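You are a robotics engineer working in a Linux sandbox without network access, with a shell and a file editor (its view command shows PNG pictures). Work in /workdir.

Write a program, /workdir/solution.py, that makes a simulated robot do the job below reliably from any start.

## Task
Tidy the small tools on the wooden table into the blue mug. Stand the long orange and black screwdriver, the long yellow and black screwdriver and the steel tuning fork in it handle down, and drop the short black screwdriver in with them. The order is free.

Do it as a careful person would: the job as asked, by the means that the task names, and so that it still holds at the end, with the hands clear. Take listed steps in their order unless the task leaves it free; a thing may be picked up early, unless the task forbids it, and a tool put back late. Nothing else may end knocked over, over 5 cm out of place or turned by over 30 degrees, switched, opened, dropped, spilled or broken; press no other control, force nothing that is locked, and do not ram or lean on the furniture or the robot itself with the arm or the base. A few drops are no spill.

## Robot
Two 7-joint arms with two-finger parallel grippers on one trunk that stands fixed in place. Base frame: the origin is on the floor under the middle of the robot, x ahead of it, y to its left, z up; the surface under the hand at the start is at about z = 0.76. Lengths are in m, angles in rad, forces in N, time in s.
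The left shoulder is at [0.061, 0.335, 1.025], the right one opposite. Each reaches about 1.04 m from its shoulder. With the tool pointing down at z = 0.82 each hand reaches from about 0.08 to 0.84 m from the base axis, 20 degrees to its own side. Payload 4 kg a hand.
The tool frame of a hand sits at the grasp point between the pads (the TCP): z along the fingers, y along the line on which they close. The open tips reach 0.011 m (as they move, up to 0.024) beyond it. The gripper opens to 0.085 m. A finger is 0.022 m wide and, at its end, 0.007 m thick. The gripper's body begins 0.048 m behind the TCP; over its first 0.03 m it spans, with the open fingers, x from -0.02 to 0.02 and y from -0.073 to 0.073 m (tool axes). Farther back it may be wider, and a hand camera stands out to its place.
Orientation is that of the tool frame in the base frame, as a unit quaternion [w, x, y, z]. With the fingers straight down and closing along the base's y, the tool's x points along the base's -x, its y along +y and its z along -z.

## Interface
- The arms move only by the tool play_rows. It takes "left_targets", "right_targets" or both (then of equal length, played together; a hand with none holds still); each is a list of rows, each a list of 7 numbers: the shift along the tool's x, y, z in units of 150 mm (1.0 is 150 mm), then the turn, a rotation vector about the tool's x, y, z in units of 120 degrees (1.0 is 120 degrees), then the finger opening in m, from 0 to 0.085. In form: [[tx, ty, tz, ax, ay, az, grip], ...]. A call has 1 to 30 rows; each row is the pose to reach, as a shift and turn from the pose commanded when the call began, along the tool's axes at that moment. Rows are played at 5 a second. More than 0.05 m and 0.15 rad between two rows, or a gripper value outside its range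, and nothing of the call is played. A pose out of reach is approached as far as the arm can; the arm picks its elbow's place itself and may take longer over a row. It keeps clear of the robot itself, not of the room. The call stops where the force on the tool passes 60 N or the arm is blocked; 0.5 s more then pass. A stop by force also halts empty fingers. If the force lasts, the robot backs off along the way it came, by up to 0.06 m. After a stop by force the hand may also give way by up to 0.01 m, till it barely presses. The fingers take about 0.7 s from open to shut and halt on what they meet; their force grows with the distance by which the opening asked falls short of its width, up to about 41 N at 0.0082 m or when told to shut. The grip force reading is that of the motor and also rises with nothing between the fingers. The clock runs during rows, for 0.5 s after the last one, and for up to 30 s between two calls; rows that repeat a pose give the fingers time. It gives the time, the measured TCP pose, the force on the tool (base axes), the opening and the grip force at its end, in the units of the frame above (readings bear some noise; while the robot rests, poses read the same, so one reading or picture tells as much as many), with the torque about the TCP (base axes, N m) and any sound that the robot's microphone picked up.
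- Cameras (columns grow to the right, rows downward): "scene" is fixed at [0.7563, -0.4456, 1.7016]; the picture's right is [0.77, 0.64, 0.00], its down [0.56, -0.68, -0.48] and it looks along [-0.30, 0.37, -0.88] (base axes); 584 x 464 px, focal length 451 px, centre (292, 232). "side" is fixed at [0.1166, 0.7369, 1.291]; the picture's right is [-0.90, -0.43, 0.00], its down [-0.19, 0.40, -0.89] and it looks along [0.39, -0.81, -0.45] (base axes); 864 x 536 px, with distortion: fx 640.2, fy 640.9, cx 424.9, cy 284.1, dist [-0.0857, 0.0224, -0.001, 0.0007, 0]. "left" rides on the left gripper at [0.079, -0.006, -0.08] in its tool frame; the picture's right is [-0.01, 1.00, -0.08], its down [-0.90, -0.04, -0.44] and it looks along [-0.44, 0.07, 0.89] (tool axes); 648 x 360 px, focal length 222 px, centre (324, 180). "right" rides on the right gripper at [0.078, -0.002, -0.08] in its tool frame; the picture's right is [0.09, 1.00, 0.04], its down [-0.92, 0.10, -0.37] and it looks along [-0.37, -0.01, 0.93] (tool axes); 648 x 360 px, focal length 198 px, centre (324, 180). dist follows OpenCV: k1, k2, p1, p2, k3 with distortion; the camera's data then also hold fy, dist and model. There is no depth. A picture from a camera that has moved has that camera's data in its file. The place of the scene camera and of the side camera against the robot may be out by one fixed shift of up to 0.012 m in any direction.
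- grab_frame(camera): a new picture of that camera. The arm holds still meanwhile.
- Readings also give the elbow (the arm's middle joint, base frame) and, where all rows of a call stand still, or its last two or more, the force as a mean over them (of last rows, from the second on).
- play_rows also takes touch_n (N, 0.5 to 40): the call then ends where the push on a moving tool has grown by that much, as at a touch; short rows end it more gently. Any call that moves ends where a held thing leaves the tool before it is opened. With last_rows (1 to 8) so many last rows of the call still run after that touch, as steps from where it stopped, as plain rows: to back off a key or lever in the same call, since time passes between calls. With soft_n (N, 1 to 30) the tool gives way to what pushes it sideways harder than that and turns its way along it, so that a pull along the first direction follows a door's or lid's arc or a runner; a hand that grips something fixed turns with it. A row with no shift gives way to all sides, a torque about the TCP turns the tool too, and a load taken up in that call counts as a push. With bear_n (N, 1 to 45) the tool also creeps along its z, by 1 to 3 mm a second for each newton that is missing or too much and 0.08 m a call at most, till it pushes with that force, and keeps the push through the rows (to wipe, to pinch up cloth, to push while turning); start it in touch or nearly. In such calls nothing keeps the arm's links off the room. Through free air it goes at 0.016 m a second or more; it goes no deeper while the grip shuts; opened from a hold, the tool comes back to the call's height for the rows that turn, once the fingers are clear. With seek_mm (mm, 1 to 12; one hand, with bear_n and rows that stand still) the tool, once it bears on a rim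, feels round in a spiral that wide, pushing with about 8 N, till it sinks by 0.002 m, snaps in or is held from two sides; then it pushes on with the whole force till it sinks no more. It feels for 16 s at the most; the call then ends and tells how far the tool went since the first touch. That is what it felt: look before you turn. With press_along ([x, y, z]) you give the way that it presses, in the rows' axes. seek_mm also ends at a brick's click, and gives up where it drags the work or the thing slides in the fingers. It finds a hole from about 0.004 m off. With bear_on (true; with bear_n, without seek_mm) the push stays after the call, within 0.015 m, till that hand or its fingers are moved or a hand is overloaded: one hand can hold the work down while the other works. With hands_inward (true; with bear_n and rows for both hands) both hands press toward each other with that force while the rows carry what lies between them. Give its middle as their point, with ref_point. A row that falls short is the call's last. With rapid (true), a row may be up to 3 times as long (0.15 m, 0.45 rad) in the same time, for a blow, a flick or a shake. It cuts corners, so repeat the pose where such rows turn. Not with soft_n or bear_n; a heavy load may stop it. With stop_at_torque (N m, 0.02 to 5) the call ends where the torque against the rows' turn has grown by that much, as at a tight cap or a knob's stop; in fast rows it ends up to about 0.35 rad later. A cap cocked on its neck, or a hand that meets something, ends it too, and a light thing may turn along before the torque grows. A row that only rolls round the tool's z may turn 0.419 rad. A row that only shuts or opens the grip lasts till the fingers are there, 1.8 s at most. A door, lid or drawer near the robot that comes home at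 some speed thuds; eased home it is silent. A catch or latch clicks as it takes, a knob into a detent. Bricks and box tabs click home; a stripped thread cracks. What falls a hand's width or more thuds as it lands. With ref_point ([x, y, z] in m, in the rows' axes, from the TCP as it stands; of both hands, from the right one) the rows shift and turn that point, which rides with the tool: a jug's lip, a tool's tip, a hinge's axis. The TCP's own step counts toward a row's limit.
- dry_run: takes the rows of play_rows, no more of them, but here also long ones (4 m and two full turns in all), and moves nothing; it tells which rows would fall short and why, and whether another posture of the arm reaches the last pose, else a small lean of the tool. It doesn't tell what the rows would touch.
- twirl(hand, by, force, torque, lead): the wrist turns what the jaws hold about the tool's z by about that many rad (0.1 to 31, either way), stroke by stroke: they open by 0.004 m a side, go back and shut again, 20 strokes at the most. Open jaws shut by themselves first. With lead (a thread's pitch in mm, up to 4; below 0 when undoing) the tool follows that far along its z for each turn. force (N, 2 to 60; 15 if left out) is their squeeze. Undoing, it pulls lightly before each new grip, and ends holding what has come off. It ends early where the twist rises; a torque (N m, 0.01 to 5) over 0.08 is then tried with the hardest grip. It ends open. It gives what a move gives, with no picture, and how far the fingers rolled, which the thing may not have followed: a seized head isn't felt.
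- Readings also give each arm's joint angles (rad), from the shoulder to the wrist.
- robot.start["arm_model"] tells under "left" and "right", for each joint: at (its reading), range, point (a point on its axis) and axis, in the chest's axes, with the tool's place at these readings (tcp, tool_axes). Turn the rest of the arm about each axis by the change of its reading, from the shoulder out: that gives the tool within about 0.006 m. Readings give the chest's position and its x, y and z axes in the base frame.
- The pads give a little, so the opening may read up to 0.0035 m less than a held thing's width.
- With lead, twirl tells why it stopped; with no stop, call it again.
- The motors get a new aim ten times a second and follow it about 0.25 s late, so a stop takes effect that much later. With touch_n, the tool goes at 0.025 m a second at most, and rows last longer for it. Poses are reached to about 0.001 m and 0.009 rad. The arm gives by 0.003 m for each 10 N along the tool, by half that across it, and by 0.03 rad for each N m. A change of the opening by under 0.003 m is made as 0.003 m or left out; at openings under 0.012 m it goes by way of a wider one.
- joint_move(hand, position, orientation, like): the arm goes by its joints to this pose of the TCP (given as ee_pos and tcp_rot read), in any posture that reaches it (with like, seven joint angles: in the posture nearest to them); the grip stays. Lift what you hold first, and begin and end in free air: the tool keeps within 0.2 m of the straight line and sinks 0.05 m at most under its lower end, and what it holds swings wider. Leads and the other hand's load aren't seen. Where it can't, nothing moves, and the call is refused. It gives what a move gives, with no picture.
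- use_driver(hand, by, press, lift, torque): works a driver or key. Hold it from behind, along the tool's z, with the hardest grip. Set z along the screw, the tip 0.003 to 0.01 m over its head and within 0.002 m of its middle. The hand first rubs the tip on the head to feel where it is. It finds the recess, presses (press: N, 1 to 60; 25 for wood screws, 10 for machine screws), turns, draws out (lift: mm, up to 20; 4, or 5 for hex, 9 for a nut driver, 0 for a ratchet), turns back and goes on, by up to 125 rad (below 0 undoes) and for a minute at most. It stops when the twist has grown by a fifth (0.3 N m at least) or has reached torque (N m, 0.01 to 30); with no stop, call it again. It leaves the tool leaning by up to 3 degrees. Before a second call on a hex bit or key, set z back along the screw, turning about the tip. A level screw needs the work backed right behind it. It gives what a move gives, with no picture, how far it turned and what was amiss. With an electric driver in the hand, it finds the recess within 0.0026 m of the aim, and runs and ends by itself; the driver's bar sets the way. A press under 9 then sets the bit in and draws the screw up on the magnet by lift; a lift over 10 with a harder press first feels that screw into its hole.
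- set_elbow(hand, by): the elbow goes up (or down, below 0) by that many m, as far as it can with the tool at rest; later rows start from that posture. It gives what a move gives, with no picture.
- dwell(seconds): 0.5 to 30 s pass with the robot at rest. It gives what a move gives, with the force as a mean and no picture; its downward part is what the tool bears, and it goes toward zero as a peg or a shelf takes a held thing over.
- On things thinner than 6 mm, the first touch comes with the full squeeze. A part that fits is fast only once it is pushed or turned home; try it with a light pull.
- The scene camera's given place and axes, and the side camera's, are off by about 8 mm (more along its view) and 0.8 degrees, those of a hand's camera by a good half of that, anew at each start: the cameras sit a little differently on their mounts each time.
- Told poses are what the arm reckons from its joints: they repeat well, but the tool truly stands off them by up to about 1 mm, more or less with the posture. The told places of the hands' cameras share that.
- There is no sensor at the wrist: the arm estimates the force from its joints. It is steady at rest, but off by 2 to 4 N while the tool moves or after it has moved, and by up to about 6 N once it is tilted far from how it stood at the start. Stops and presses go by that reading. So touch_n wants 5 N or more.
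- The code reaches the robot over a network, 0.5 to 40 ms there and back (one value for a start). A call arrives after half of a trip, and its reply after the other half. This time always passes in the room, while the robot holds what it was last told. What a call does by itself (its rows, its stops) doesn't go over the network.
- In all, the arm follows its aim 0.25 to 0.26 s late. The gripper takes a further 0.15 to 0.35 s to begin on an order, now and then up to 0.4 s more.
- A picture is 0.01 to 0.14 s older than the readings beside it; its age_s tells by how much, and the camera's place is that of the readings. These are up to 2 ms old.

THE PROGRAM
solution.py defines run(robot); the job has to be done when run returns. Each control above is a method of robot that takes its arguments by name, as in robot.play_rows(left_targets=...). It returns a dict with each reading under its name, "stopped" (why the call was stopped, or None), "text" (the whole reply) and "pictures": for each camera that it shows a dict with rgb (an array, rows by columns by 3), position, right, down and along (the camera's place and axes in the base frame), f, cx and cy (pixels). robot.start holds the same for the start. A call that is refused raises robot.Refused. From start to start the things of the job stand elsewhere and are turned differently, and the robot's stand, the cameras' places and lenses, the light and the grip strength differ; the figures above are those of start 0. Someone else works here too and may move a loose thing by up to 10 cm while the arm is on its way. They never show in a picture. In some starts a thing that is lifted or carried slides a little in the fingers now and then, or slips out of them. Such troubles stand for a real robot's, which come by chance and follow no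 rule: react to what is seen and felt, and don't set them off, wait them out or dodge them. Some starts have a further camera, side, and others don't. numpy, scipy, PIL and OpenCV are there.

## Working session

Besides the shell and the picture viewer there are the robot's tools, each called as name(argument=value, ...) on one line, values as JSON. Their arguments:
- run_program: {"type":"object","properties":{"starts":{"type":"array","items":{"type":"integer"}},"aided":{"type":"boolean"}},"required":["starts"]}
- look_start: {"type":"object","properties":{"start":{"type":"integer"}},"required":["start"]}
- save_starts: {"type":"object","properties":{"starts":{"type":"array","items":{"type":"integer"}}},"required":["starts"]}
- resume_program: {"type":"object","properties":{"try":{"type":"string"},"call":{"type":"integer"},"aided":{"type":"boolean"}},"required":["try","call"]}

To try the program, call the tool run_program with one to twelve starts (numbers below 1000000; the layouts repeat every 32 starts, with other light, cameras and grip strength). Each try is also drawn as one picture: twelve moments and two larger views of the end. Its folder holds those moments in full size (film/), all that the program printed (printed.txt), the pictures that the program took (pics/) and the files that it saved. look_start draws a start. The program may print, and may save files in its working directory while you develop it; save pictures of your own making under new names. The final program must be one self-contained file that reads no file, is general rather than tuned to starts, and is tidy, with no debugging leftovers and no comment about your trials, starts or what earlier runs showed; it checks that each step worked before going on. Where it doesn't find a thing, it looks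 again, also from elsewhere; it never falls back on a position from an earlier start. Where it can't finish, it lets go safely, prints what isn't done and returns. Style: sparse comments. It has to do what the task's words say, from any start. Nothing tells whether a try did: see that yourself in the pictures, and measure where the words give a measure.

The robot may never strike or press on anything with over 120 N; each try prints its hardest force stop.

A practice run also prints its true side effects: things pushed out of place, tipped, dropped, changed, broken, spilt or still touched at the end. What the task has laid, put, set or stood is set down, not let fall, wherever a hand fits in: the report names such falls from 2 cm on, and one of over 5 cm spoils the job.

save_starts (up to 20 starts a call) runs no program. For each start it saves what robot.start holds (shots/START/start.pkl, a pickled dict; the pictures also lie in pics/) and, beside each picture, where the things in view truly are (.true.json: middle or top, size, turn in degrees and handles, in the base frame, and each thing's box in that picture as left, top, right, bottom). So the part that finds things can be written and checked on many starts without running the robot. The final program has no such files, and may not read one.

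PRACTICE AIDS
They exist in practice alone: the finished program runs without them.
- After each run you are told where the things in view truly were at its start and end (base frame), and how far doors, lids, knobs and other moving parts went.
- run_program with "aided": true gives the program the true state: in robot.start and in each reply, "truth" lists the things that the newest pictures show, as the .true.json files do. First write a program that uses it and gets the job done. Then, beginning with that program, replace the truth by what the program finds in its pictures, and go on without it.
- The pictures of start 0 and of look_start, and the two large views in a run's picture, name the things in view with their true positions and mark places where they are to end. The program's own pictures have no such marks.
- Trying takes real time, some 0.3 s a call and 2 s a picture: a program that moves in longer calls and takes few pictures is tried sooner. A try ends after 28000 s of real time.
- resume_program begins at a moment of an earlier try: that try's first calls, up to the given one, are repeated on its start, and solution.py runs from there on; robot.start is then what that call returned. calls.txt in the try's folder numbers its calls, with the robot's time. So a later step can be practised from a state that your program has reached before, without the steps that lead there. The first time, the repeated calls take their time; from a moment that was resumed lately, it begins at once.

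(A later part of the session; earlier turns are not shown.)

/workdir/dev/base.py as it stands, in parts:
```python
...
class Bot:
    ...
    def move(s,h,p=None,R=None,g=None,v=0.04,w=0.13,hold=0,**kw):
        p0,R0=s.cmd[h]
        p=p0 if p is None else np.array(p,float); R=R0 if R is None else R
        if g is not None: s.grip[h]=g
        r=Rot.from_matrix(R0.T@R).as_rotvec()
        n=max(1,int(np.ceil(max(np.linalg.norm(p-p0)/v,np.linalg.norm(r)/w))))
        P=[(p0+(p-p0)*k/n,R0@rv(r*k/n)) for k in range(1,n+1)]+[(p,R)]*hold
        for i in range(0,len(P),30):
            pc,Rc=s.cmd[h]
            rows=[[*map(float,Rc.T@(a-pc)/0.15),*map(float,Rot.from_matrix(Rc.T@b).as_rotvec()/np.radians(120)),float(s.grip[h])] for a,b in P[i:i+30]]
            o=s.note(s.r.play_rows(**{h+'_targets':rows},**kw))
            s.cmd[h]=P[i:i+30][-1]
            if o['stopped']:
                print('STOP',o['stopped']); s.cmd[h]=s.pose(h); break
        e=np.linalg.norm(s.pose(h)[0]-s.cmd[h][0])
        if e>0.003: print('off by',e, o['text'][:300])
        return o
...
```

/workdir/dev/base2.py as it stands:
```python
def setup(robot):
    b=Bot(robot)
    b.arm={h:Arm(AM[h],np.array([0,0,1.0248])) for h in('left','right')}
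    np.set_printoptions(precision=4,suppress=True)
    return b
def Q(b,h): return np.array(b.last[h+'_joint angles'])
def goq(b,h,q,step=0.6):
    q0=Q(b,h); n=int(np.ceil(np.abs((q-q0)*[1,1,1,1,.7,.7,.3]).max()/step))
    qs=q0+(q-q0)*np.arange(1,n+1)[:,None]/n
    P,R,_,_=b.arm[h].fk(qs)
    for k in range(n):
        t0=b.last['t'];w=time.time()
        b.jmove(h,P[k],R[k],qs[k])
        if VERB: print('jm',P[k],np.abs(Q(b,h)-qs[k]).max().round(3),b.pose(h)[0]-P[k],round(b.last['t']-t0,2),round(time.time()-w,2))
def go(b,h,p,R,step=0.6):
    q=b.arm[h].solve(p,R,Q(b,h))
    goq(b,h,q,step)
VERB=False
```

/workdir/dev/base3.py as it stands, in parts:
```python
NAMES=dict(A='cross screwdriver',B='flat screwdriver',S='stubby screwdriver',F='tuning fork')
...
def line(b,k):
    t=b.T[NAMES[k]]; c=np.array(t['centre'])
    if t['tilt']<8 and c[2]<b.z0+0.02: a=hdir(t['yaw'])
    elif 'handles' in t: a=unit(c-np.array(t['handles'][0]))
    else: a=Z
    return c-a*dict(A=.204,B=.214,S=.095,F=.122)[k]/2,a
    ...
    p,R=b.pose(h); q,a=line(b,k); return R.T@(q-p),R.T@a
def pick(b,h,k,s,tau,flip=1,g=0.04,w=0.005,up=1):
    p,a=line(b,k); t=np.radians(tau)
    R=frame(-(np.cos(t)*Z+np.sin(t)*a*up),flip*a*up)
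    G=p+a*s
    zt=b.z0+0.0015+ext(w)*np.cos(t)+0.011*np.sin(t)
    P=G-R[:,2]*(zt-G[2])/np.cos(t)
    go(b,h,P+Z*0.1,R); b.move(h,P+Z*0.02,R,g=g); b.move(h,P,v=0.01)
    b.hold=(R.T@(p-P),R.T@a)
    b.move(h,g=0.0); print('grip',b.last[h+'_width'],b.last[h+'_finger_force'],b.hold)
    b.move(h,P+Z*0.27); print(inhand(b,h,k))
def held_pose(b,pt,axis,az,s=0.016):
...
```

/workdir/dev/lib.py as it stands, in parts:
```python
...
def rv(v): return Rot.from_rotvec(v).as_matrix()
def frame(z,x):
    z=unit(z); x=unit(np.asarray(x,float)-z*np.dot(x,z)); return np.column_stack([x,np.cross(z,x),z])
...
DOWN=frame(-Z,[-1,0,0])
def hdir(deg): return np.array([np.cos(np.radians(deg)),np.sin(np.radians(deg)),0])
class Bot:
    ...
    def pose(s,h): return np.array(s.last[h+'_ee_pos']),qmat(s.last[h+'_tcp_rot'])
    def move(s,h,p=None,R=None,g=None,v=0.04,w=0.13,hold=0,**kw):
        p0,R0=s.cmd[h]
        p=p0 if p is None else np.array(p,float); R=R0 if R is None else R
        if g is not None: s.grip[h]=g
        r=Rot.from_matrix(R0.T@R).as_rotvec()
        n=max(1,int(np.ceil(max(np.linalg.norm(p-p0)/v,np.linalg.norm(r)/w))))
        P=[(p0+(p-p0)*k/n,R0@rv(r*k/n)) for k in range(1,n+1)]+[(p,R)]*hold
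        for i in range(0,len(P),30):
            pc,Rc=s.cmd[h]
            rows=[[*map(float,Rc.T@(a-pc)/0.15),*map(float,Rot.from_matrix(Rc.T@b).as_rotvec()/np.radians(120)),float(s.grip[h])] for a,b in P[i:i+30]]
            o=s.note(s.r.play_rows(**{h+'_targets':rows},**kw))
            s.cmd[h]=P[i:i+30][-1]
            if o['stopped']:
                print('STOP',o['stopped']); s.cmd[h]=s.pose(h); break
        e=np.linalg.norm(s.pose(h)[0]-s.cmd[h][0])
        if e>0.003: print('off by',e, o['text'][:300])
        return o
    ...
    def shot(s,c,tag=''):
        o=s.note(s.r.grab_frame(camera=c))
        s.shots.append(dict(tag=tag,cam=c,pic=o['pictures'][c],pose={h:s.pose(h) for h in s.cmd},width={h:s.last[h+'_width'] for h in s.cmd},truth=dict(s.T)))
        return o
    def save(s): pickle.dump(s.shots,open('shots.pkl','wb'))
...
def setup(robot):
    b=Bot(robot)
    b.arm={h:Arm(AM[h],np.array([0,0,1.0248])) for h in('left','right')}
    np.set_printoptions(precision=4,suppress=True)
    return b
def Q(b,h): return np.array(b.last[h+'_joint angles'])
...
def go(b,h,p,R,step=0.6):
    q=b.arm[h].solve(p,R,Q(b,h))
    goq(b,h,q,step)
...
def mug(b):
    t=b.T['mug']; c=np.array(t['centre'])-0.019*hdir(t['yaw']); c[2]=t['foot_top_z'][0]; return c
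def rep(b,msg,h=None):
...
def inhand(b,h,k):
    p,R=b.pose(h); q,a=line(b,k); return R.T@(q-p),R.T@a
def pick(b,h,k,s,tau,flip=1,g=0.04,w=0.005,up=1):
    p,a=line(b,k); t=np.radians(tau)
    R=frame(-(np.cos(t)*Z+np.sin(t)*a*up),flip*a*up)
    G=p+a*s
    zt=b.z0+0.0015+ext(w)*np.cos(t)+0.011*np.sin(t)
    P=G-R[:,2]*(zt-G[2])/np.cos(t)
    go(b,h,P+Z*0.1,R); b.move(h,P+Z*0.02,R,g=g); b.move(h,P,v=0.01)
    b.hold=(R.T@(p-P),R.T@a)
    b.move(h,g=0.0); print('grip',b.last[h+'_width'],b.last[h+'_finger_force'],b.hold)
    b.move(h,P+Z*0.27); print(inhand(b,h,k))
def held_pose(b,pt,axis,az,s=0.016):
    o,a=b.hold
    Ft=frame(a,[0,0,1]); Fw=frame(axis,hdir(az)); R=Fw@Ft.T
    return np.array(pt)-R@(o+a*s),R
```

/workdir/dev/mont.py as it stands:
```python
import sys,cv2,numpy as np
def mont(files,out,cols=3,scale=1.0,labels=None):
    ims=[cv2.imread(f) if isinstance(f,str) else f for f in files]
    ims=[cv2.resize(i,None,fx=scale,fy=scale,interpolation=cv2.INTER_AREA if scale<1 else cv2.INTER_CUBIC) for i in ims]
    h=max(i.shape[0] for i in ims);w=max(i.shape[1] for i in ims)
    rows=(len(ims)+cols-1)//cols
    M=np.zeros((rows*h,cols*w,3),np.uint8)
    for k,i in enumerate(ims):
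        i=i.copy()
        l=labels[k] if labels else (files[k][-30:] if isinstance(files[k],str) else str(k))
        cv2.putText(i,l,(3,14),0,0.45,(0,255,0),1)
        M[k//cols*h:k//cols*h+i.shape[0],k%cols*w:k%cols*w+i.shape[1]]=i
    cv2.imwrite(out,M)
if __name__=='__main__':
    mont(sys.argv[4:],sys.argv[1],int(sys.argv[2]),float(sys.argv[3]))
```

```bash
cd /workdir; cp dev/lib.py solution.py; cat >> solution.py <<'E'
def letgo(b,h,g1,g2):
    b.move(h,g=g1); rep(b,'open',h)
    b.move(h,g=g2); rep(b,'open',h)
    b.move(h,b.cmd[h][0]-b.cmd[h][1][:,2]*0.06,v=0.01); rep(b,'back',h)
    b.move(h,b.cmd[h][0]-b.cmd[h][1][:,2]*0.02+Z*0.14); rep(b,'back',h)
def run(robot):
    b=setup(robot); b.z0=0.76; b.grip['right']=0.0
    b.shot('scene')
    m=mug(b)
    h='right'; b.hold=inhand(b,h,'B')
    c=m+hdir(-125)*0.018
    b.move(h,*held_pose(b,c+Z*0.14,Z,50))
    for z in (0.10,0.06,0.035):
        b.move(h,*held_pose(b,c+Z*z,Z,50),v=0.01); rep(b,z,h)
    b.move(h,*held_pose(b,c+Z*0.012,Z,50),v=0.002,touch_n=5); rep(b,'bottom',h)
    letgo(b,h,0.012,0.025)
    b.move(h,[0.55,-0.25,1.05])
    h='left'
    pick(b,h,'S',0.018,25,g=0.06,w=0.034,up=-1)
    c=m+hdir(115)*0.017
    go(b,h,*held_pose(b,c+Z*0.2+hdir(115)*0.08,-Z,-65)); print(inhand(b,h,'S'),Q(b,h))
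    for z in (0.19,0.14,0.12):
        b.move(h,*held_pose(b,c+Z*z,-Z,-65),v=0.01); rep(b,z,h)
    letgo(b,h,0.04,0.045)
    go(b,h,m+[0.05,0.06,0.25],rv(-Z*0.8)@DOWN); b.move(h,m+Z*0.24-b.cmd[h][1][:,0]*0.078); b.shot(h)
    b.move(h,[0.45,0.3,1.1])
    h='right'
    pick(b,h,'F',0.11,25,g=0.04,w=0.02)
    c=m+hdir(-65)*0.029
    go(b,h,*held_pose(b,c+Z*0.2+hdir(-65)*0.08,Z,100)); print(Q(b,h))
    for z in (0.13,0.1,0.06,0.03):
        b.move(h,*held_pose(b,c+Z*z,Z,110),v=0.01); rep(b,z,h)
    letgo(b,h,0.024,0.028)
    b.move(h,[0.55,-0.25,1.05])
    h='left'; b.move(h,m+Z*0.24-b.cmd[h][1][:,0]*0.078); b.shot(h); b.shot('side')
    b.save()
E
```

```text
(no output)
```

resume_program(try="006_start0", call=30, aided=true)

```text
start 0: the program ran to its end; ended at 177 s after 54 calls; force stops 0; side effects: mug blue tipped; mug blue was pushed out of place; picture: runs/007_start0/film.png
truly, at the start (base frame, m): cross screwdriver middle [0.441, 0.273, 0.775], turned -16.0 degrees; mug middle [0.579, 0.101, 0.807], turned 21.0 degrees; flat screwdriver middle [0.775, -0.257, 0.775], turned 106.0 degrees; tuning fork middle [0.343, -0.081, 0.763], turned -85.0 degrees; stubby screwdriver middle [0.502, -0.011, 0.776], turned -169.0 degrees; kitchen scale tare button middle [0.46, -0.355, 0.779], slid to -0.0 (shut 0.0, open 0.002); kitchen scale middle [0.551, -0.308, 0.769], turned -95.0 degrees
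truly, at the end (base frame, m): cross screwdriver middle [0.635, -0.038, 0.782], turned -79.0 degrees; mug middle [0.625, 0.025, 0.79], turned 15.0 degrees; flat screwdriver middle [0.606, -0.048, 0.781], turned -78.0 degrees; tuning fork middle [0.64, 0.086, 0.763], turned 16.0 degrees; stubby screwdriver middle [0.496, 0.023, 0.776], turned 131.0 degrees; kitchen scale middle [0.551, -0.308, 0.769], turned -95.0 degrees; kitchen scale tare button middle [0.46, -0.355, 0.779], slid to -0.0 (shut 0.0, open 0.002)
truly, parts that move: kitchen scale tare button slides from 0 (shut) to 2 (open) mm: -0 at the start, -0 to -0 on the way, -0 at the end; trumpet third valve slides from 0 (shut) to 15 (open) mm: -0 at the start, -0 to -0 on the way, -0 at the end; trumpet second valve slides from 0 (shut) to 15 (open) mm: -0 at the start, -0 to -0 on the way, -0 at the end
61, 0.0958]), array([-0.4412, -0.8744,  0.2018]))
(array([-0.089 ,  0.0768,  0.2523]), array([-0.4084,  0.2614, -0.8746])) [-0.262  0.564  0.098  2.15  -1.484  1.185  2.674]
0.19 mug [607.  20. 729.] 89 F [-0.6, 1.0, -0.4] |A [12. 26. 61.] [ 26. -46.  54.] 95 |B [-17.  18.  76.] [ -4. -52.  57.] 105
0.14 mug [607.  20. 729.] 89 F [-1.9, 1.0, 1.4] |A [12. 26. 61.] [ 26. -46.  54.] 95 |B [-17.  18.  76.] [ -4. -52.  57.] 105
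0.12 mug [607.  20. 729.] 89 F [-0.3, 0.9, 0.8] |A [12. 26. 61.] [ 26. -46.  54.] 95 |B [-17.  18.  76.] [ -4. -52.  57.] 105
open mug [607.  20. 729.] 89 F [-0.3, 0.9, 0.8] |A [12. 26. 61.] [ 26. -46.  54.] 95 |B [-17.  18.  76.] [ -4. -52.  57.] 105
open mug [607.  20. 729.] 89 F [-0.3, 0.8, 0.8] |A [12. 26. 61.] [ 26. -46.  54.] 95 |B [-17.  18.  76.] [ -4. -52.  57.] 105
back mug [607.  20. 729.] 89 F [0.7, -0.3, -2.0] |A [12. 26. 61.] [ 26. -46.  54.] 95 |B [-17.  18.  76.] [ -4. -52.  57.] 105
back mug [607.  20. 729.] 89 F [1.5, 1.0, -0.6] |A [12. 26. 61.] [ 26. -46.  54.] 95 |B [-17.  18.  76.] [ -4. -52.  57.] 105
grip 0.0199 40.1 (array([-0.0997, -0.    ,  0.0738]), array([ 0.9063,  0.    , -0.4226]))
(array([-0.0185,  0.0004,  0.1044]), array([-0.4202,  0.0011, -0.9074]))
[-0.068  0.836 -0.232  1.119  2.171 -1.435 -1.23 ]
0.13 mug [607.  20. 729.] 89 F [1.2, 0.7, 2.3] |A [12. 26. 61.] [ 26. -46.  54.] 95 |B [-17.  18.  76.] [ -4. -52.  57.] 105 |F [-33.  48. 207.] 90 -172.0
0.1 mug [607.  20. 729.] 89 F [-0.3, -1.1, 1.1] |A [12. 26. 61.] [ 26. -46.  54.] 95 |B [-17.  18.  76.] [ -4. -52.  57.] 105 |F [-33.  48. 177.] 90 -170.0
0.06 mug [607.  20. 729.] 89 F [0.7, 1.4, 1.3] |A [12. 26. 61.] [ 26. -46.  54.] 95 |B [-17.  18.  76.] [ -4. -52.  57.] 105 |F [-33.  48. 137.] 90 -173.0
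0.03 mug [607.  20. 729.] 89 F [-1.5, 0.7, 1.3] |A [12. 26. 61.] [ 26. -46.  54.] 95 |B [-17.  18.  76.] [ -4. -52.  57.] 105 |F [-33.  49. 107.] 90 -169.0
open mug [607.  20. 729.] 89 F [-1.5, 0.6, 1.7] |A [12. 26. 61.] [ 26. -46.  54.] 95 |B [-17.  18.  76.] [ -4. -52.  57.] 105 |F [-6. 58. 86.] 89 21.0
open mug [607.  20. 729.] 89 F [-1.5, 0.6, 1.7] |A [12. 26. 61.] [ 26. -46.  54.] 95 |B [-17.  18.  76.] [ -4. -52.  57.] 105 |F [33. 66. 34.] 180 16.0
back mug [607.  20. 729.] 89 F [-0.1, 0.1, 1.8] |A [12. 26. 61.] [ 26. -46.  54.] 95 |B [-17.  18.  76.] [ -4. -52.  57.] 105 |F [33. 66. 34.] 180 16.0
back mug [607.  20. 729.] 89 F [0.6, 0.7, 1.2] |A [12. 26. 61.] [ 26. -46.  54.] 95 |B [-17.  18.  76.] [ -4. -52.  57.] 105 |F [33. 66. 34.] 180 16.0
```

```bash
cd /workdir; head -16 runs/007_start0/printed.txt | cut -c1-200; cat runs/007_start0/calls.txt | tr '\n' ';' | cut -c600-1400;  python3 dev/mont.py /tmp/a.jpg 4 0.7 $(ls runs/007_start0/film/*.png | head -8)
```

```text
0.1 mug [561.  94. 760.] 0 F [-3.3, 2.1, 1.8] |A [18. -2. 22.] [15.  2. 96.] 4 |B [ -9. -15.  99.] [ -9. -15. 173.] 0
off by 0.023507941238669283 t: 66.4
left_ee_pos: [0.449, 0.3495, 1.1011]
left_tcp_rot: [0.269, 0.73, -0.42, 0.467]
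left_contact_force: [0.7, 0.1, 0.7]
left_torque: [0.33, -0.06, 0.01]
left_width: 0.03
left_finger_force: 0.0
left_joint angles: [-0.648, 0.283, 0.209, 1.976, -1.082, 1.564, 2.33]
left_elbow: [0.151, 0.406, 1.428]

0.06 mug [561.  94. 760.] 0 F [-2.4, 1.9, 32.9] |A [19. -2. 22.] [16.  2. 96.] 4 |B [-10. -15.  85.] [ -9. -13. 159.] 2
off by 0.013080188259815361 t: 67.5
left_ee_pos: [0.449, 0.3494, 1.1011]
left_tcp_rot: [0.27, 0.73, -0.421, 0.466]
left_contact_force: [0.9, -1.0, 2.2]
ve;31 62.4 s grab_frame;32 63.5 s play_rows;33 65.1 s play_rows;34 66.4 s play_rows;35 67.5 s play_rows;36 68.7 s play_rows;37 70.1 s play_rows;38 71.2 s play_rows;39 73.0 s play_rows;40 74.2 s play_rows;41 76.9 s play_rows;42 80.5 s joint_move;43 84.2 s joint_move;44 87.8 s joint_move;45 89.2 s play_rows;46 90.3 s play_rows;47 91.8 s play_rows;48 92.7 s play_rows;49 96.6 s joint_move;50 100.5 s joint_move;51 104.4 s joint_move;52 106.7 s play_rows;53 108.2 s play_rows;54 109.3 s play_rows;55 110.7 s play_rows;56 111.6 s play_rows;57 113.3 s play_rows;58 115.3 s play_rows;59 120.7 s joint_move;60 126.1 s joint_move;61 131.5 s joint_move;62 133.3 s play_rows;63 133.3 s grab_frame;64 136.4 s play_rows;65 140.5 s joint_move;66 143.8 s joint_move;67 145.2 s play_rows;68 146.3 s play_rows;69 147
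```

View /tmp/a.jpg

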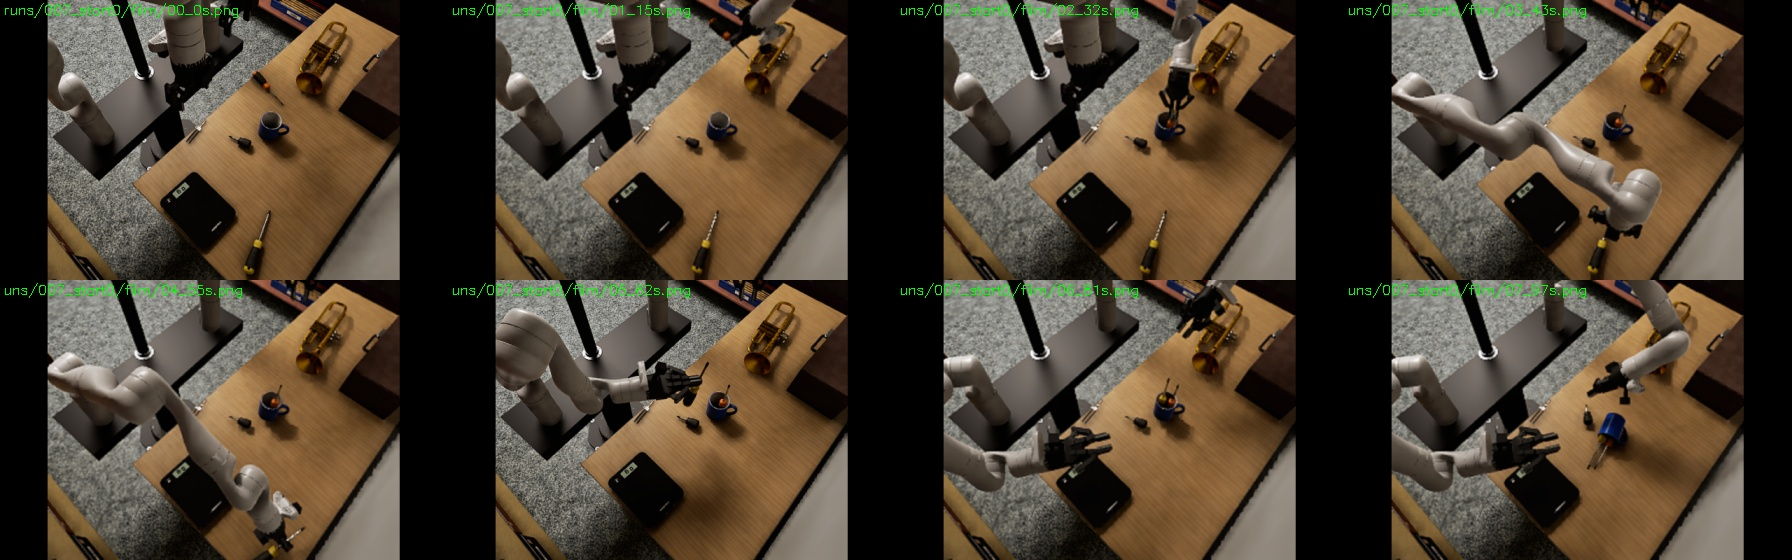

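```bash
cd /workdir; grep -v -E '^(left_|$)' runs/007_start0/printed.txt | head -16 | cut -c1-200; sed -i "s/print('off by',e, o\['text'\]\[:300\])/print('off by',round(e,4))/" dev/base.py
```

```text
0.1 mug [561.  94. 760.] 0 F [-3.3, 2.1, 1.8] |A [18. -2. 22.] [15.  2. 96.] 4 |B [ -9. -15.  99.] [ -9. -15. 173.] 0
off by 0.023507941238669283 t: 66.4
0.06 mug [561.  94. 760.] 0 F [-2.4, 1.9, 32.9] |A [19. -2. 22.] [16.  2. 96.] 4 |B [-10. -15.  85.] [ -9. -13. 159.] 2
off by 0.013080188259815361 t: 67.5
r
0.035 mug [560.  92. 760.] 0 F [-7.2, 0.4, 20.8] |A [18.  1. 22.] [18.  5. 96.] 3 |B [-11. -11.  49.] [-10. -11. 123.] 1
STOP stopped in row 4 (right hand): the force on the tool changed by as much as was asked; the commanded pose now lies on the row's line, as far along as the tool got
bottom mug [560.  92. 760.] 0 F [-2.6, 0.7, 3.0] |A [18.  1. 22.] [18.  6. 96.] 4 |B [-11. -11.  48.] [-11. -10. 122.] 1
open mug [560.  92. 760.] 0 F [-1.9, 0.2, 2.8] |A [19.  1. 22.] [17.  6. 96.] 4 |B [-13.  -9.  23.] [-13. -11.  97.] 1
open mug [560.  92. 760.] 0 F [-1.9, 0.2, 2.7] |A [19.  1. 22.] [17.  6. 96.] 4 |B [-13.  -9.  23.] [-13. -11.  97.] 1
back mug [560.  92. 760.] 0 F [-0.3, 0.4, 1.1] |A [19.  1. 22.] [17.  6. 96.] 4 |B [-13.  -9.  23.] [-13. -11.  97.] 1
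back mug [560.  92. 760.] 0 F [-2.7, 0.8, 1.2] |A [19.  1. 22.] [17.  6. 96.] 4 |B [-13.  -9.  23.] [-13. -11.  97.] 1
off by 0.01765792294487854 t: 90.3
off by 0.025595253638531823 t: 91.8
grip 0.0 30.6 (array([ 0.0163, -0.    ,  0.0044]), array([-0.9063,  0.    ,  0.4226]))
STOP stopped in row 3 (left hand): the held thing left the tool; the commanded pose is now the measured one
```

```bash
cd /workdir; cat dev/base.py dev/kin.py dev/am.py dev/base2.py dev/base3.py > dev/lib.py; cp dev/lib.py solution.py; cat >> solution.py <<'E'
def run(robot):
    b=setup(robot); b.z0=0.76; b.grip['left']=0.0
    b.shot('scene')
    h='right'
    for k,ss in (('B',(-0.008,-0.003,0.003,0.015,0.035,0.055,0.075,0.085,0.1,0.118)),('S',(-0.008,-0.003,0.003,0.02,0.04,0.05,0.06))):
        p,a=line(b,k); R=frame(-Z,a)
        go(b,h,p+Z*0.1,R); out=[]
        for s in ss:
            P=p+a*s; P[2]=b.z0+0.0255
            b.move(h,g=0.05); b.move(h,P); b.move(h,g=0.0); out.append((s,b.last[h+'_width'])); 
        b.move(h,g=0.05)
        print(k,out,line(b,k)[0]-p)
        b.move(h,P+Z*0.1)
    b.move(h,[0.45,-0.25,1.05])
    h='left'; b.hold=inhand(b,h,'A')
    for z in (0.09,0.07,0.045,0.025):
        out=[]
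        for az in (0,45,90,135):
            m=mug(b)
            b.move(h,*held_pose(b,m+Z*z,Z,-60),v=0.01)
            r=[]
            for sg in (1,-1):
                b.move(h,*held_pose(b,m+Z*z+sg*hdir(az)*0.024,Z,-60),v=0.005)
                r.append((b.pose(h)[0]-mug(b))@hdir(az))
            out.append((az,round((r[0]-r[1])*1000,1),b.T['mug']['tilt'],b.last[h+'_contact_force']))
            b.move(h,*held_pose(b,mug(b)+Z*z,Z,-60),v=0.01)
        print(z,out)
    print(b.T['mug'],b.T[NAMES['A']])
E
```

```text
(no output)
```

resume_program(try="006_start0", call=9, aided=true)

```text
start 0: the program crashed; ended at 24 s after 1 calls; force stops 0; side effects: unit screwdriver is still touched; picture: runs/008_start0/film.png
truly, at the start (base frame, m): cross screwdriver middle [0.441, 0.273, 0.775], turned -16.0 degrees; mug middle [0.579, 0.101, 0.807], turned 21.0 degrees; flat screwdriver middle [0.775, -0.257, 0.775], turned 106.0 degrees; tuning fork middle [0.343, -0.081, 0.763], turned -85.0 degrees; stubby screwdriver middle [0.502, -0.011, 0.776], turned -169.0 degrees; kitchen scale tare button middle [0.46, -0.355, 0.779], slid to -0.0 (shut 0.0, open 0.002); kitchen scale middle [0.551, -0.308, 0.769], turned -95.0 degrees
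truly, at the end (base frame, m): cross screwdriver middle [0.579, 0.093, 1.007], turned 121.0 degrees; mug middle [0.579, 0.101, 0.807], turned 21.0 degrees; flat screwdriver middle [0.775, -0.257, 0.775], turned 106.0 degrees; tuning fork middle [0.343, -0.081, 0.763], turned -85.0 degrees; stubby screwdriver middle [0.502, -0.011, 0.776], turned -169.0 degrees; kitchen scale tare button middle [0.46, -0.355, 0.779], slid to -0.0 (shut 0.0, open 0.002); kitchen scale middle [0.551, -0.308, 0.769], turned -95.0 degrees; trumpet middle [0.537, 0.59, 0.818], turned -85.0 degrees
truly, parts that move: kitchen scale tare button slides from 0 (shut) to 2 (open) mm: -0 at the start, -0 to -0 on the way, -0 at the end; trumpet third valve slides from 0 (shut) to 15 (open) mm: -0 at the start, -0 to -0 on the way, -0 at the end; trumpet second valve slides from 0 (shut) to 15 (open) mm: -0 at the start, -0 to -0 on the way, -0 at the end
Traceback (most recent call last):
  File "solution.py", line 166, in run
    go(b,h,p+Z*0.1,R); out=[]
    ~~^^^^^^^^^^^^^^^
  File "solution.py", line 123, in go
    goq(b,h,q,step)
    ~~~^^^^^^^^^^^^
  File "solution.py", line 114, in goq
    q0=Q(b,h); n=int(np.ceil(np.abs((q-q0)*[1,1,1,1,.7,.7,.3]).max()/step))
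                                     ~^~~
TypeError: unsupported operand type(s) for -: 'NoneType' and 'float'
```

```bash
cd /workdir; sed -i 's/go(b,h,p+Z\*0.1,R); out=\[\]/go(b,h,p+a*0.1+Z*0.08,R); b.move(h,p+Z*0.04); out=[]/; s/b.move(h,P+Z\*0.1)$/b.move(h,P+Z*0.07); b.move(h,[0.55,-0.15,0.95])/' solution.py
```

```text
(no output)
```

resume_program(try="006_start0", call=9, aided=true)

```text
start 0: the program ran to its end; ended at 203 s after 128 calls; force stops 0; side effects: mug blue was pushed out of place; unit screwdriver is still touched; picture: runs/009_start0/film.png
truly, at the start (base frame, m): cross screwdriver middle [0.441, 0.273, 0.775], turned -16.0 degrees; mug middle [0.579, 0.101, 0.807], turned 21.0 degrees; flat screwdriver middle [0.775, -0.257, 0.775], turned 106.0 degrees; tuning fork middle [0.343, -0.081, 0.763], turned -85.0 degrees; stubby screwdriver middle [0.502, -0.011, 0.776], turned -169.0 degrees; kitchen scale tare button middle [0.46, -0.355, 0.779], slid to -0.0 (shut 0.0, open 0.002); kitchen scale middle [0.551, -0.308, 0.769], turned -95.0 degrees
truly, at the end (base frame, m): cross screwdriver middle [0.501, 0.063, 0.871], turned 64.0 degrees; mug middle [0.518, 0.072, 0.807], turned 29.0 degrees; flat screwdriver middle [0.775, -0.257, 0.775], turned 103.0 degrees; tuning fork middle [0.343, -0.081, 0.763], turned -85.0 degrees; stubby screwdriver middle [0.577, 0.004, 0.776], turned -171.0 degrees; kitchen scale tare button middle [0.46, -0.355, 0.779], slid to -0.0 (shut 0.0, open 0.002); kitchen scale middle [0.551, -0.308, 0.769], turned -95.0 degrees; trumpet middle [0.537, 0.59, 0.818], turned -85.0 degrees
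truly, parts that move: kitchen scale tare button slides from 0 (shut) to 2 (open) mm: -0 at the start, -0 to -0 on the way, -0 at the end
off by 0.06
off by 0.06
off by 0.0596
STOP stopped in row 1 (right hand): the held thing left the tool; the commanded pose is now the measured one
off by 0.0288
off by 0.029
off by 0.029
off by 0.0289
off by 0.0284
off by 0.0285
off by 0.0289
off by 0.0289
off by 0.0285
off by 0.0281
off by 0.0286
off by 0.0285
off by 0.0285
off by 0.0289
off by 0.0289
off by 0.0283
off by 0.0291
off by 0.0291
off by 0.0282
off by 0.0287
off by 0.0284
off by 0.0277
off by 0.0288
off by 0.0287
off by 0.0283
off by 0.0281
off by 0.0282
B [(-0.008, 0.0), (-0.003, 0.0333), (0.003, 0.034), (0.015, 0.0319), (0.035, 0.0319), (0.055, 0.0276), (0.075, 0.0249), (0.085, 0.0232), (0.1, 0.0), (0.118, 0.0)] [-0.0065 -0.0016  0.    ]
off by 0.029
off by 0.0289
S [(-0.008, 0.0061), (-0.003, 0.0061), (0.003, 0.0061), (0.02, 0.0061), (0.04, 0.0), (0.05, 0.0), (0.06, 0.0)] [0.0753 0.0132 0.    ]
0.09 [(0, np.float64(41.3), 0, [0.6, 0.1, -2.0]), (45, np.float64(43.5), 1, [0.2, 1.0, -0.6]), (90, np.float64(42.9), 0, [-0.1, 2.5, 0.3]), (135, np.float64(45.6), 3, [-2.1, 3.0, 1.1])]
0.07 [(0, np.float64(38.7), 0, [1.5, 1.7, -1.1]), (45, np.float64(38.9), 0, [-1.1, 1.8, 0.0]), (90, np.float64(38.3), 0, [-0.3, 1.8, -0.7]), (135, np.float64(42.0), 4, [-1.9, -0.6, -1.4])]
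0.045 [(0, np.float64(37.2), 0, [0.6, 1.8, 0.3]), (45, np.float64(37.7), 0, [0.2, 1.2, 1.6]), (90, np.float64(36.6), 0, [0.8, 3.3, -0.7]), (135, np.float64(38.9), 0, [-4.3, 1.5, -0.2])]
0.025 [(0, np.float64(35.1), 0, [0.4, 0.8, -0.8]), (45, np.float64(37.4), 0, [0.5, -0.3, -0.9]), (90, np.float64(34.1), 0, [0.2, 0.8, -0.8]), (135, np.float64(37.0), 0, [-1.4, 0.2, 0.7])]
{'name': 'mug', 'centre': [0.518, 0.072, 0.807], 'size': [0.116, 0.078, 0.095], 'yaw': 29.0, 'tilt': 0, 'foot_top_z': [0.76, 0.855], 'handles': [[0.565, 0.098, 0.815]]} {'name': 'cross screwdriver', 'centre': [0.501, 0.063, 0.871], 'size': [0.204, 0.034, 0.031], 'yaw': 64.0, 'tilt': 90, 'foot_top_z': [0.769, 0.973], 'handles': [[0.502, 0.062, 0.815]]}
```

```bash
cd /workdir; sed -i "s/print('off by',round(e,4))/print('off by',round(e,4)); s.cmd[h]=s.pose(h)/; s/print('STOP',o\['stopped'\])/print('STOP',o['stopped'][:75])/" dev/base.py
sed -i "s/def pick(b,h,k,s,tau,flip=1,g=0.04,w=0.005,up=1):/def pick(b,h,k,s,tau,flip=1,g=0.04,w=0.005,up=1,roll=0):/; s/^    go(b,h,P+Z\*0.1,R); b.move/    if roll: R=rv(a*np.radians(roll))@R; P=G-R[:,2]*0.021\n    go(b,h,P+Z*0.1-R[:,2]*0.1,R); b.move(h,P-R[:,2]*0.1,g=g); b.move/; s/b.move(h,P+Z\*0.27)/b.move(h,P-R[:,2]*0.1); b.move(h,P-R[:,2]*0.1+Z*0.17)/" dev/base3.py
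cat >> dev/base3.py <<'E'
def letgo(b,h,g1,g2):
    b.move(h,g=g1); rep(b,'open',h)
    b.move(h,g=g2)
    b.move(h,b.cmd[h][0]-b.cmd[h][1][:,2]*0.06,v=0.01)
    b.move(h,b.cmd[h][0]-b.cmd[h][1][:,2]*0.02+Z*0.14); rep(b,'back',h)
def lower(b,h,c,z0,z1,ax,az):
    b.move(h,*held_pose(b,c+Z*z0,ax,az),v=0.02)
    b.move(h,*held_pose(b,c+Z*z1,ax,az),v=0.005,touch_n=5); rep(b,'low',h)
E
cat dev/base.py dev/kin.py dev/am.py dev/base2.py dev/base3.py > dev/lib.py; cp dev/lib.py solution.py; cat >> solution.py <<'E'
def run(robot):
    b=setup(robot); b.z0=0.76; b.grip['right']=0.0
    b.shot('scene')
    m=mug(b)
    h='right'; b.hold=inhand(b,h,'B')
    lower(b,h,m+hdir(158)*0.016,0.14,0.012,Z,50)
    letgo(b,h,0.012,0.02)
    b.move(h,[0.6,-0.25,1.05])
    pick(b,h,'S',0.018,20,g=0.046,w=0.034,up=-1,roll=-18)
    m=mug(b); c=m+hdir(-104)*0.017
    go(b,h,*held_pose(b,c+Z*0.25+hdir(-104)*0.15,-Z,76)); print(inhand(b,h,'S'),Q(b,h)); b.hold=inhand(b,h,'S')
    rep(b,'ready')
    lower(b,h,c,0.19,0.125,-Z,76)
    letgo(b,h,0.04,0.04)
    b.move(h,[0.55,-0.25,1.05])
    h='left'
    go(b,h,m+[-0.05,0.16,0.3],rv(-Z*0.8)@DOWN); b.move(h,m+Z*0.25-b.cmd[h][1][:,0]*0.078,g=0.085); b.shot(h)
    b.move(h,[0.45,0.3,1.1])
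    h='right'
    pick(b,h,'F',0.112,25,g=0.04,w=0.02)
    c=m+hdir(-164)*0.028
    go(b,h,*held_pose(b,c+Z*0.2+hdir(-164)*0.05,Z,26)); print(Q(b,h))
    rep(b,'ready')
    b.save()
E
```

```text
(no output)
```

resume_program(try="006_start0", call=30, aided=true)

```text
start 0: the program ran to its end; ended at 172 s after 45 calls; force stops 0; side effects: none; picture: runs/010_start0/film.png
truly, at the start (base frame, m): cross screwdriver middle [0.441, 0.273, 0.775], turned -16.0 degrees; mug middle [0.579, 0.101, 0.807], turned 21.0 degrees; flat screwdriver middle [0.775, -0.257, 0.775], turned 106.0 degrees; tuning fork middle [0.343, -0.081, 0.763], turned -85.0 degrees; stubby screwdriver middle [0.502, -0.011, 0.776], turned -169.0 degrees; kitchen scale tare button middle [0.46, -0.355, 0.779], slid to -0.0 (shut 0.0, open 0.002); kitchen scale middle [0.551, -0.308, 0.769], turned -95.0 degrees
truly, at the end (base frame, m): cross screwdriver middle [0.577, 0.097, 0.868], turned 124.0 degrees; mug middle [0.579, 0.101, 0.807], turned 21.0 degrees; flat screwdriver middle [0.547, 0.095, 0.873], turned -92.0 degrees; tuning fork middle [0.345, -0.127, 0.763], turned -89.0 degrees; stubby screwdriver middle [0.578, -0.014, 0.776], turned 162.0 degrees; trumpet middle [0.537, 0.59, 0.818], turned -85.0 degrees
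truly, parts that move: kitchen scale tare button slides from 0 (shut) to 2 (open) mm: -0 at the start, -0 to -0 on the way, -0 at the end
STOP stopped in row 26 (right hand): the force on the tool changed by as much as
low mug [561.  94. 760.] 0 F [-1.8, 0.3, 2.9] |A [19. -2. 22.] [16.  2. 96.] 4 |B [-14.   7.  23.] [-14.   6.  97.] 1
open mug [561.  94. 760.] 0 F [-1.4, 0.7, 2.7] |A [19. -2. 22.] [16.  2. 96.] 4 |B [-14.   7.  22.] [-15.   2.  96.] 4
back mug [561.  94. 760.] 0 F [-2.0, 0.7, 2.3] |A [19. -2. 22.] [16.  2. 96.] 4 |B [-14.   7.  22.] [-14.   2.  96.] 4
grip 0.0 29.1 (array([ 0.0169, -0.    ,  0.0148]), array([-0.9397, -0.    ,  0.342 ]))
off by 0.0347
(array([0.1208, 0.0791, 0.2015]), array([-0.7759, -0.4588,  0.433 ]))
(array([-0.1967,  0.0898,  0.1594]), array([ 0.0224, -0.9978,  0.0629])) [-0.239  0.553 -0.187  2.025 -1.457  1.108  2.522]
ready mug [561.  94. 760.] 0 |A [19. -2. 22.] [16.  2. 96.] 4 |B [-14.   7.  22.] [-14.   2.  96.] 4
off by 0.0282
low mug [561.  94. 760.] 0 F [-1.3, 0.9, 2.4] |A [19. -2. 22.] [16.  2. 96.] 4 |B [-14.   7.  22.] [-14.   2.  96.] 4
off by 0.0035
open mug [561.  94. 760.] 0 F [-0.1, 4.6, 8.6] |A [19. -2. 22.] [16.  2. 96.] 4 |B [-14.   7.  22.] [-14.   2.  96.] 4
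off by 0.0075
STOP stopped in row 2 (right hand): the arm was blocked (upper arm on something 
back mug [561.  94. 760.] 0 F [-1.9, 0.2, 2.6] |A [19. -2. 22.] [16.  2. 96.] 4 |B [-14.   7.  22.] [-14.   2.  96.] 4
grip 0.0199 40.9 (array([-0.1015, -0.    ,  0.0746]), array([ 0.9063,  0.    , -0.4226]))
STOP stopped in row 3 (right hand): the held thing left the tool; the commanded 
(array([ 0.0113, -0.0022,  0.3095]), array([ 0.9054,  0.0663, -0.4193]))
[ 0.414  0.346 -0.799  2.157  2.009  0.864 -2.269]
ready mug [561.  94. 760.] 0 |A [19. -2. 22.] [16.  2. 96.] 4 |B [-14.   7.  22.] [-14.   2.  96.] 4
```

```bash
cd /workdir; ls runs/010_start0/pics/*.png runs/010_start0/film; cat runs/010_start0/calls.txt | tr '\n' ';' | sed 's/play_rows/r/g; s/joint_move/J/g; s/ s / /g' | cut -c280-1400;  python3 dev/mont.py /tmp/a.jpg 3 1 $(ls runs/010_start0/film/*.png | sed -n '6,7p') $(ls runs/010_start0/pics/*.png | tail -1)
```

```text
runs/010_start0/pics/043_scene.png
runs/010_start0/pics/086_left.png

runs/010_start0/film:
00_60s.png
01_62s.png
02_76s.png
03_81s.png
04_93s.png
05_98s.png
06_114s.png
07_122s.png
08_142s.png
09_151s.png
10_172s.png
11_172s.png
9 59.9 J;30 62.4 J;31 62.4 grab_frame;32 64.1 r;33 69.8 r;34 71.2 r;35 72.3 r;36 74.1 r;37 75.5 r;38 77.8 r;39 81.0 J;40 84.1 J;41 87.2 J;42 90.3 J;43 91.4 r;44 92.5 r;45 93.6 r;46 95.1 r;47 96.4 r;48 97.9 r;49 101.3 J;50 104.7 J;51 108.2 J;52 114.2 r;53 118.1 r;54 119.4 r;55 120.1 r;56 121.8 r;57 123.5 r;58 126.0 r;59 131.4 J;60 136.8 J;61 142.2 J;62 144.1 r;63 144.1 grab_frame;64 146.5 r;65 148.7 J;66 150.8 J;67 151.9 r;68 153.0 r;69 154.1 r;70 155.2 r;71 156.3 r;72 157.8 r;73 162.4 J;74 166.8 J;75 171.5 J;
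```

View /tmp/a.jpg

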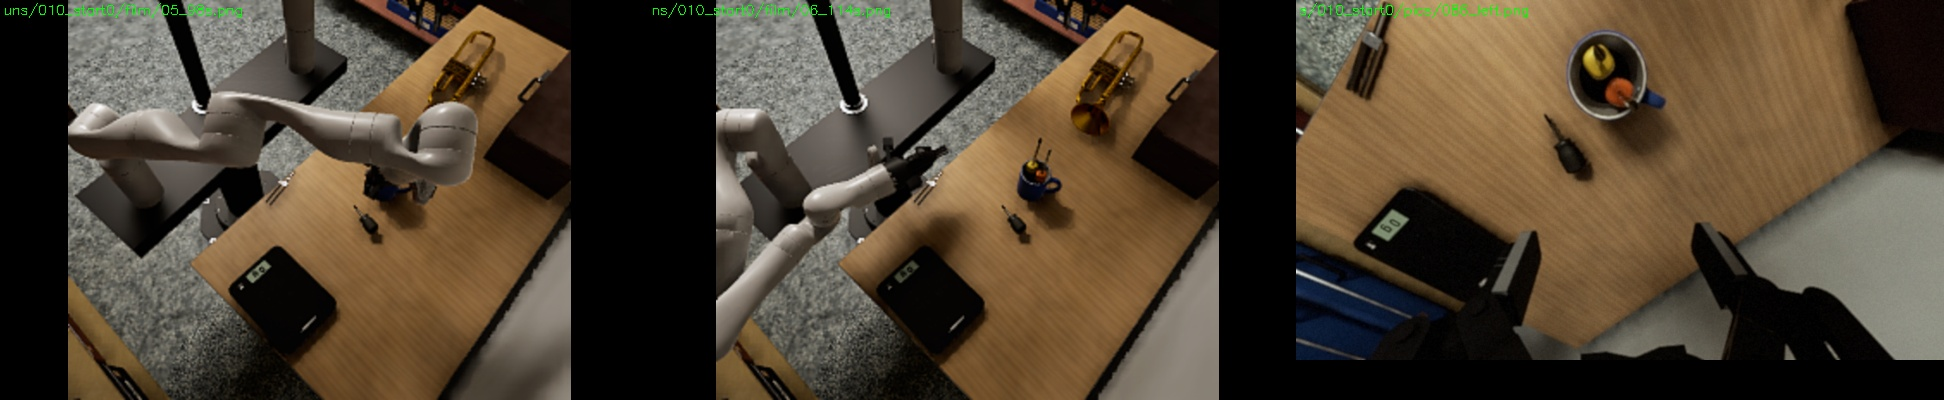

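```bash
cd /workdir; cp dev/lib.py solution.py; cat >> solution.py <<'E'
def run(robot):
    b=setup(robot); b.z0=0.76
    b.shot('scene'); print(line(b,'S'))
    h='right'
    b.move(h,[0.55,-0.1,1.0]); print(line(b,'S'))
    pick(b,h,'S',0.018,10,g=0.046,w=0.034,up=-1,roll=-15)
    m=mug(b); c=m+hdir(-96)*0.017
    print(inhand(b,h,'S'))
    go(b,h,*held_pose(b,c+Z*0.25+hdir(-96)*0.15,-Z,80)); print(inhand(b,h,'S'),Q(b,h)); b.hold=inhand(b,h,'S')
    rep(b,'ready')
    lower(b,h,c,0.19,0.125,-Z,80)
    letgo(b,h,0.04,0.04)
    b.move(h,[0.55,-0.25,1.05])
    h='left'
    go(b,h,m+[-0.05,0.16,0.3],rv(-Z*0.8)@DOWN); b.move(h,m+Z*0.25-b.cmd[h][1][:,0]*0.078,g=0.085); b.shot(h)
    b.move(h,[0.45,0.3,1.1])
    h='right'
    pick(b,h,'F',0.112,0,g=0.04,w=0.02)
    c=m+hdir(100)*0.026
    go(b,h,*held_pose(b,c+Z*0.25+hdir(-164)*0.05,Z,26)); print(Q(b,h))
    rep(b,'ready')
    b.shot('side')
    b.save()
E
sed -i 's/zt=b.z0+0.0015/zt=b.z0+0.0003/' solution.py
```

```text
(no output)
```

resume_program(try="010_start0", call=43, aided=true)

```text
start 0: the program ran to its end; ended at 173 s after 39 calls; force stops 0; side effects: tuning fork is still touched; picture: runs/011_start0/film.png
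truly, at the start (base frame, m): cross screwdriver middle [0.441, 0.273, 0.775], turned -16.0 degrees; mug middle [0.579, 0.101, 0.807], turned 21.0 degrees; flat screwdriver middle [0.775, -0.257, 0.775], turned 106.0 degrees; tuning fork middle [0.343, -0.081, 0.763], turned -85.0 degrees; stubby screwdriver middle [0.502, -0.011, 0.776], turned -169.0 degrees; kitchen scale tare button middle [0.46, -0.355, 0.779], slid to -0.0 (shut 0.0, open 0.002); kitchen scale middle [0.551, -0.308, 0.769], turned -95.0 degrees
truly, at the end (base frame, m): cross screwdriver middle [0.577, 0.097, 0.868], turned 124.0 degrees; mug middle [0.579, 0.101, 0.807], turned 21.0 degrees; flat screwdriver middle [0.547, 0.095, 0.873], turned -92.0 degrees; tuning fork middle [0.511, 0.107, 1.056], turned -159.0 degrees; stubby screwdriver middle [0.579, -0.016, 0.776], turned 165.0 degrees; trumpet middle [0.537, 0.59, 0.818], turned -85.0 degrees
truly, parts that move: kitchen scale tare button slides from 0 (shut) to 2 (open) mm: -0 at the start, -0 to -0 on the way, -0 at the end
(array([ 0.5486, -0.0019,  0.776 ]), array([-0.9816, -0.1908,  0.    ]))
(array([ 0.5486, -0.0019,  0.776 ]), array([-0.9816, -0.1908,  0.    ]))
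grip 0.0 29.1 (array([ 0.0177, -0.    ,  0.0179]), array([-0.9848,  0.    ,  0.1736]))
(array([0.1121, 0.0829, 0.2584]), array([-0.8665, -0.4242,  0.2633]))
(array([0.1121, 0.0829, 0.2584]), array([-0.8665, -0.4242,  0.2633]))
(array([-0.2182,  0.0726,  0.1179]), array([ 0.0144, -0.9962,  0.0855])) [-0.387  0.764 -0.354  1.902 -1.403  1.183  2.602]
ready mug [561.  94. 760.] 0 |A [19. -2. 22.] [16.  2. 96.] 4 |B [-14.   7.  22.] [-14.   2.  96.] 4
low mug [561.  94. 760.] 0 F [-0.9, 0.5, 1.7] |A [19. -2. 22.] [16.  2. 96.] 4 |B [-14.   7.  22.] [-14.   2.  96.] 4
open mug [561.  94. 760.] 0 F [-1.5, 0.9, 1.3] |A [19. -2. 22.] [16.  2. 96.] 4 |B [-14.   7.  22.] [-14.   2.  96.] 4
off by 0.0965
back mug [561.  94. 760.] 0 F [-1.7, 1.3, 1.4] |A [19. -2. 22.] [16.  2. 96.] 4 |B [-14.   7.  22.] [-14.   2.  96.] 4
STOP stopped in row 2 (right hand): the arm was blocked (upper arm on something 
grip 0.0199 40.8 (array([-0.112 , -0.    ,  0.0211]), array([1., 0., 0.]))
(array([-0.0499, -0.0001,  0.0827]), array([ 0.0013,  0.0015, -1.    ]))
[ 0.435  0.726 -0.935  2.206 -0.632 -1.592  0.709]
ready mug [561.  94. 760.] 0 |A [19. -2. 22.] [16.  2. 96.] 4 |B [-14.   7.  22.] [-14.   2.  96.] 4 |F [-50.  13. 296.] 92 -159.0
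```

```bash
cd /workdir; python3 - <<'E'
for f in ('solution.py','dev/base3.py'):
    s=open(f).read()
    s=s.replace("    b.hold=(R.T@(p-P),R.T@a)\n","""    if np.linalg.norm(line(b,k)[0]-p)>0.005:
        print('moved',line(b,k)); b.move(h,P+Z*0.1); return pick(b,h,k,s,tau,flip,g,w,up,roll)
    b.hold=(R.T@(p-P),R.T@a)
""").replace('zt=b.z0+0.0015','zt=b.z0+0.0003')
    open(f,'w').write(s)
E
cat dev/base.py dev/kin.py dev/am.py dev/base2.py dev/base3.py > dev/lib.py
```

```text
(no output)
```

resume_program(try="010_start0", call=43, aided=true)

```text
start 0: the program ran to its end; ended at 187 s after 45 calls; force stops 0; side effects: tuning fork is still touched; picture: runs/012_start0/film.png
truly, at the start (base frame, m): cross screwdriver middle [0.441, 0.273, 0.775], turned -16.0 degrees; mug middle [0.579, 0.101, 0.807], turned 21.0 degrees; flat screwdriver middle [0.775, -0.257, 0.775], turned 106.0 degrees; tuning fork middle [0.343, -0.081, 0.763], turned -85.0 degrees; stubby screwdriver middle [0.502, -0.011, 0.776], turned -169.0 degrees; kitchen scale tare button middle [0.46, -0.355, 0.779], slid to -0.0 (shut 0.0, open 0.002); kitchen scale middle [0.551, -0.308, 0.769], turned -95.0 degrees
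truly, at the end (base frame, m): cross screwdriver middle [0.58, 0.099, 0.868], turned 88.0 degrees; mug middle [0.579, 0.101, 0.807], turned 21.0 degrees; flat screwdriver middle [0.547, 0.107, 0.874], turned 84.0 degrees; tuning fork middle [0.512, 0.108, 1.056], turned -150.0 degrees; stubby screwdriver middle [0.553, 0.073, 0.818], turned -106.0 degrees; trumpet middle [0.537, 0.59, 0.818], turned -85.0 degrees
truly, parts that move: kitchen scale tare button slides from 0 (shut) to 2 (open) mm: -0 at the start, -0 to -0 on the way, -0 at the end
(array([ 0.5486, -0.0019,  0.776 ]), array([-0.9816, -0.1908,  0.    ]))
(array([ 0.5486, -0.0019,  0.776 ]), array([-0.9816, -0.1908,  0.    ]))
moved (array([ 0.6271, -0.0132,  0.776 ]), array([-0.9925, -0.1219,  0.    ]))
grip 0.0344 41.1 (array([ 0.0177, -0.    ,  0.0179]), array([-0.9848, -0.    ,  0.1736]))
off by 0.0245
(array([0.0177, 0.0013, 0.0193]), array([-0.9922, -0.015 ,  0.124 ]))
(array([0.0177, 0.0013, 0.0193]), array([-0.9922, -0.015 ,  0.124 ]))
(array([0.0186, 0.0009, 0.0195]), array([-0.9909, -0.0313,  0.1311])) [-0.363  0.759 -0.318  1.895 -1.408  1.211  2.601]
ready mug [561.  94. 760.] 0 |A [19. -2. 22.] [16.  2. 96.] 4 |B [-14.   7.  22.] [-14.   2.  96.] 4
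STOP stopped in row 12 (right hand): the force on the tool changed by as much as
low mug [561.  94. 760.] 0 F [-0.9, 0.6, 3.3] |A [19. -3. 22.] [18.  4. 96.] 5 |B [-14.   7.  22.] [-14.   2.  96.] 4 |S [ -2. -17. 143.] [ -2. -15.  70.] 178
open mug [561.  94. 760.] 0 F [-1.3, 0.7, 3.6] |A [19. -1. 22.] [19.  4. 96.] 4 |B [-14.   8.  23.] [-14.  12.  97.] 3 |S [ -6. -16.  89.] [-11. -28.  16.] 170
back mug [561.  94. 760.] 0 F [-1.6, 1.5, 2.6] |A [19. -1. 22.] [19.  4. 96.] 4 |B [-14.   8.  23.] [-14.  12.  97.] 3 |S [ -6. -16.  89.] [-11. -28.  16.] 170
grip 0.0199 40.3 (array([-0.112 , -0.    ,  0.0211]), array([1., 0., 0.]))
(array([-0.0502,  0.0006,  0.0825]), array([ 0.0028,  0.0001, -1.    ]))
[ 0.49   0.681 -0.845  2.206  2.491  1.548 -2.499]
ready mug [561.  94. 760.] 0 |A [19. -1. 22.] [19.  4. 96.] 4 |B [-14.   8.  23.] [-14.  12.  97.] 3 |S [ -6. -16.  89.] [-11. -28.  16.] 170 |F [-49.  14. 296.] 94 -150.0
```

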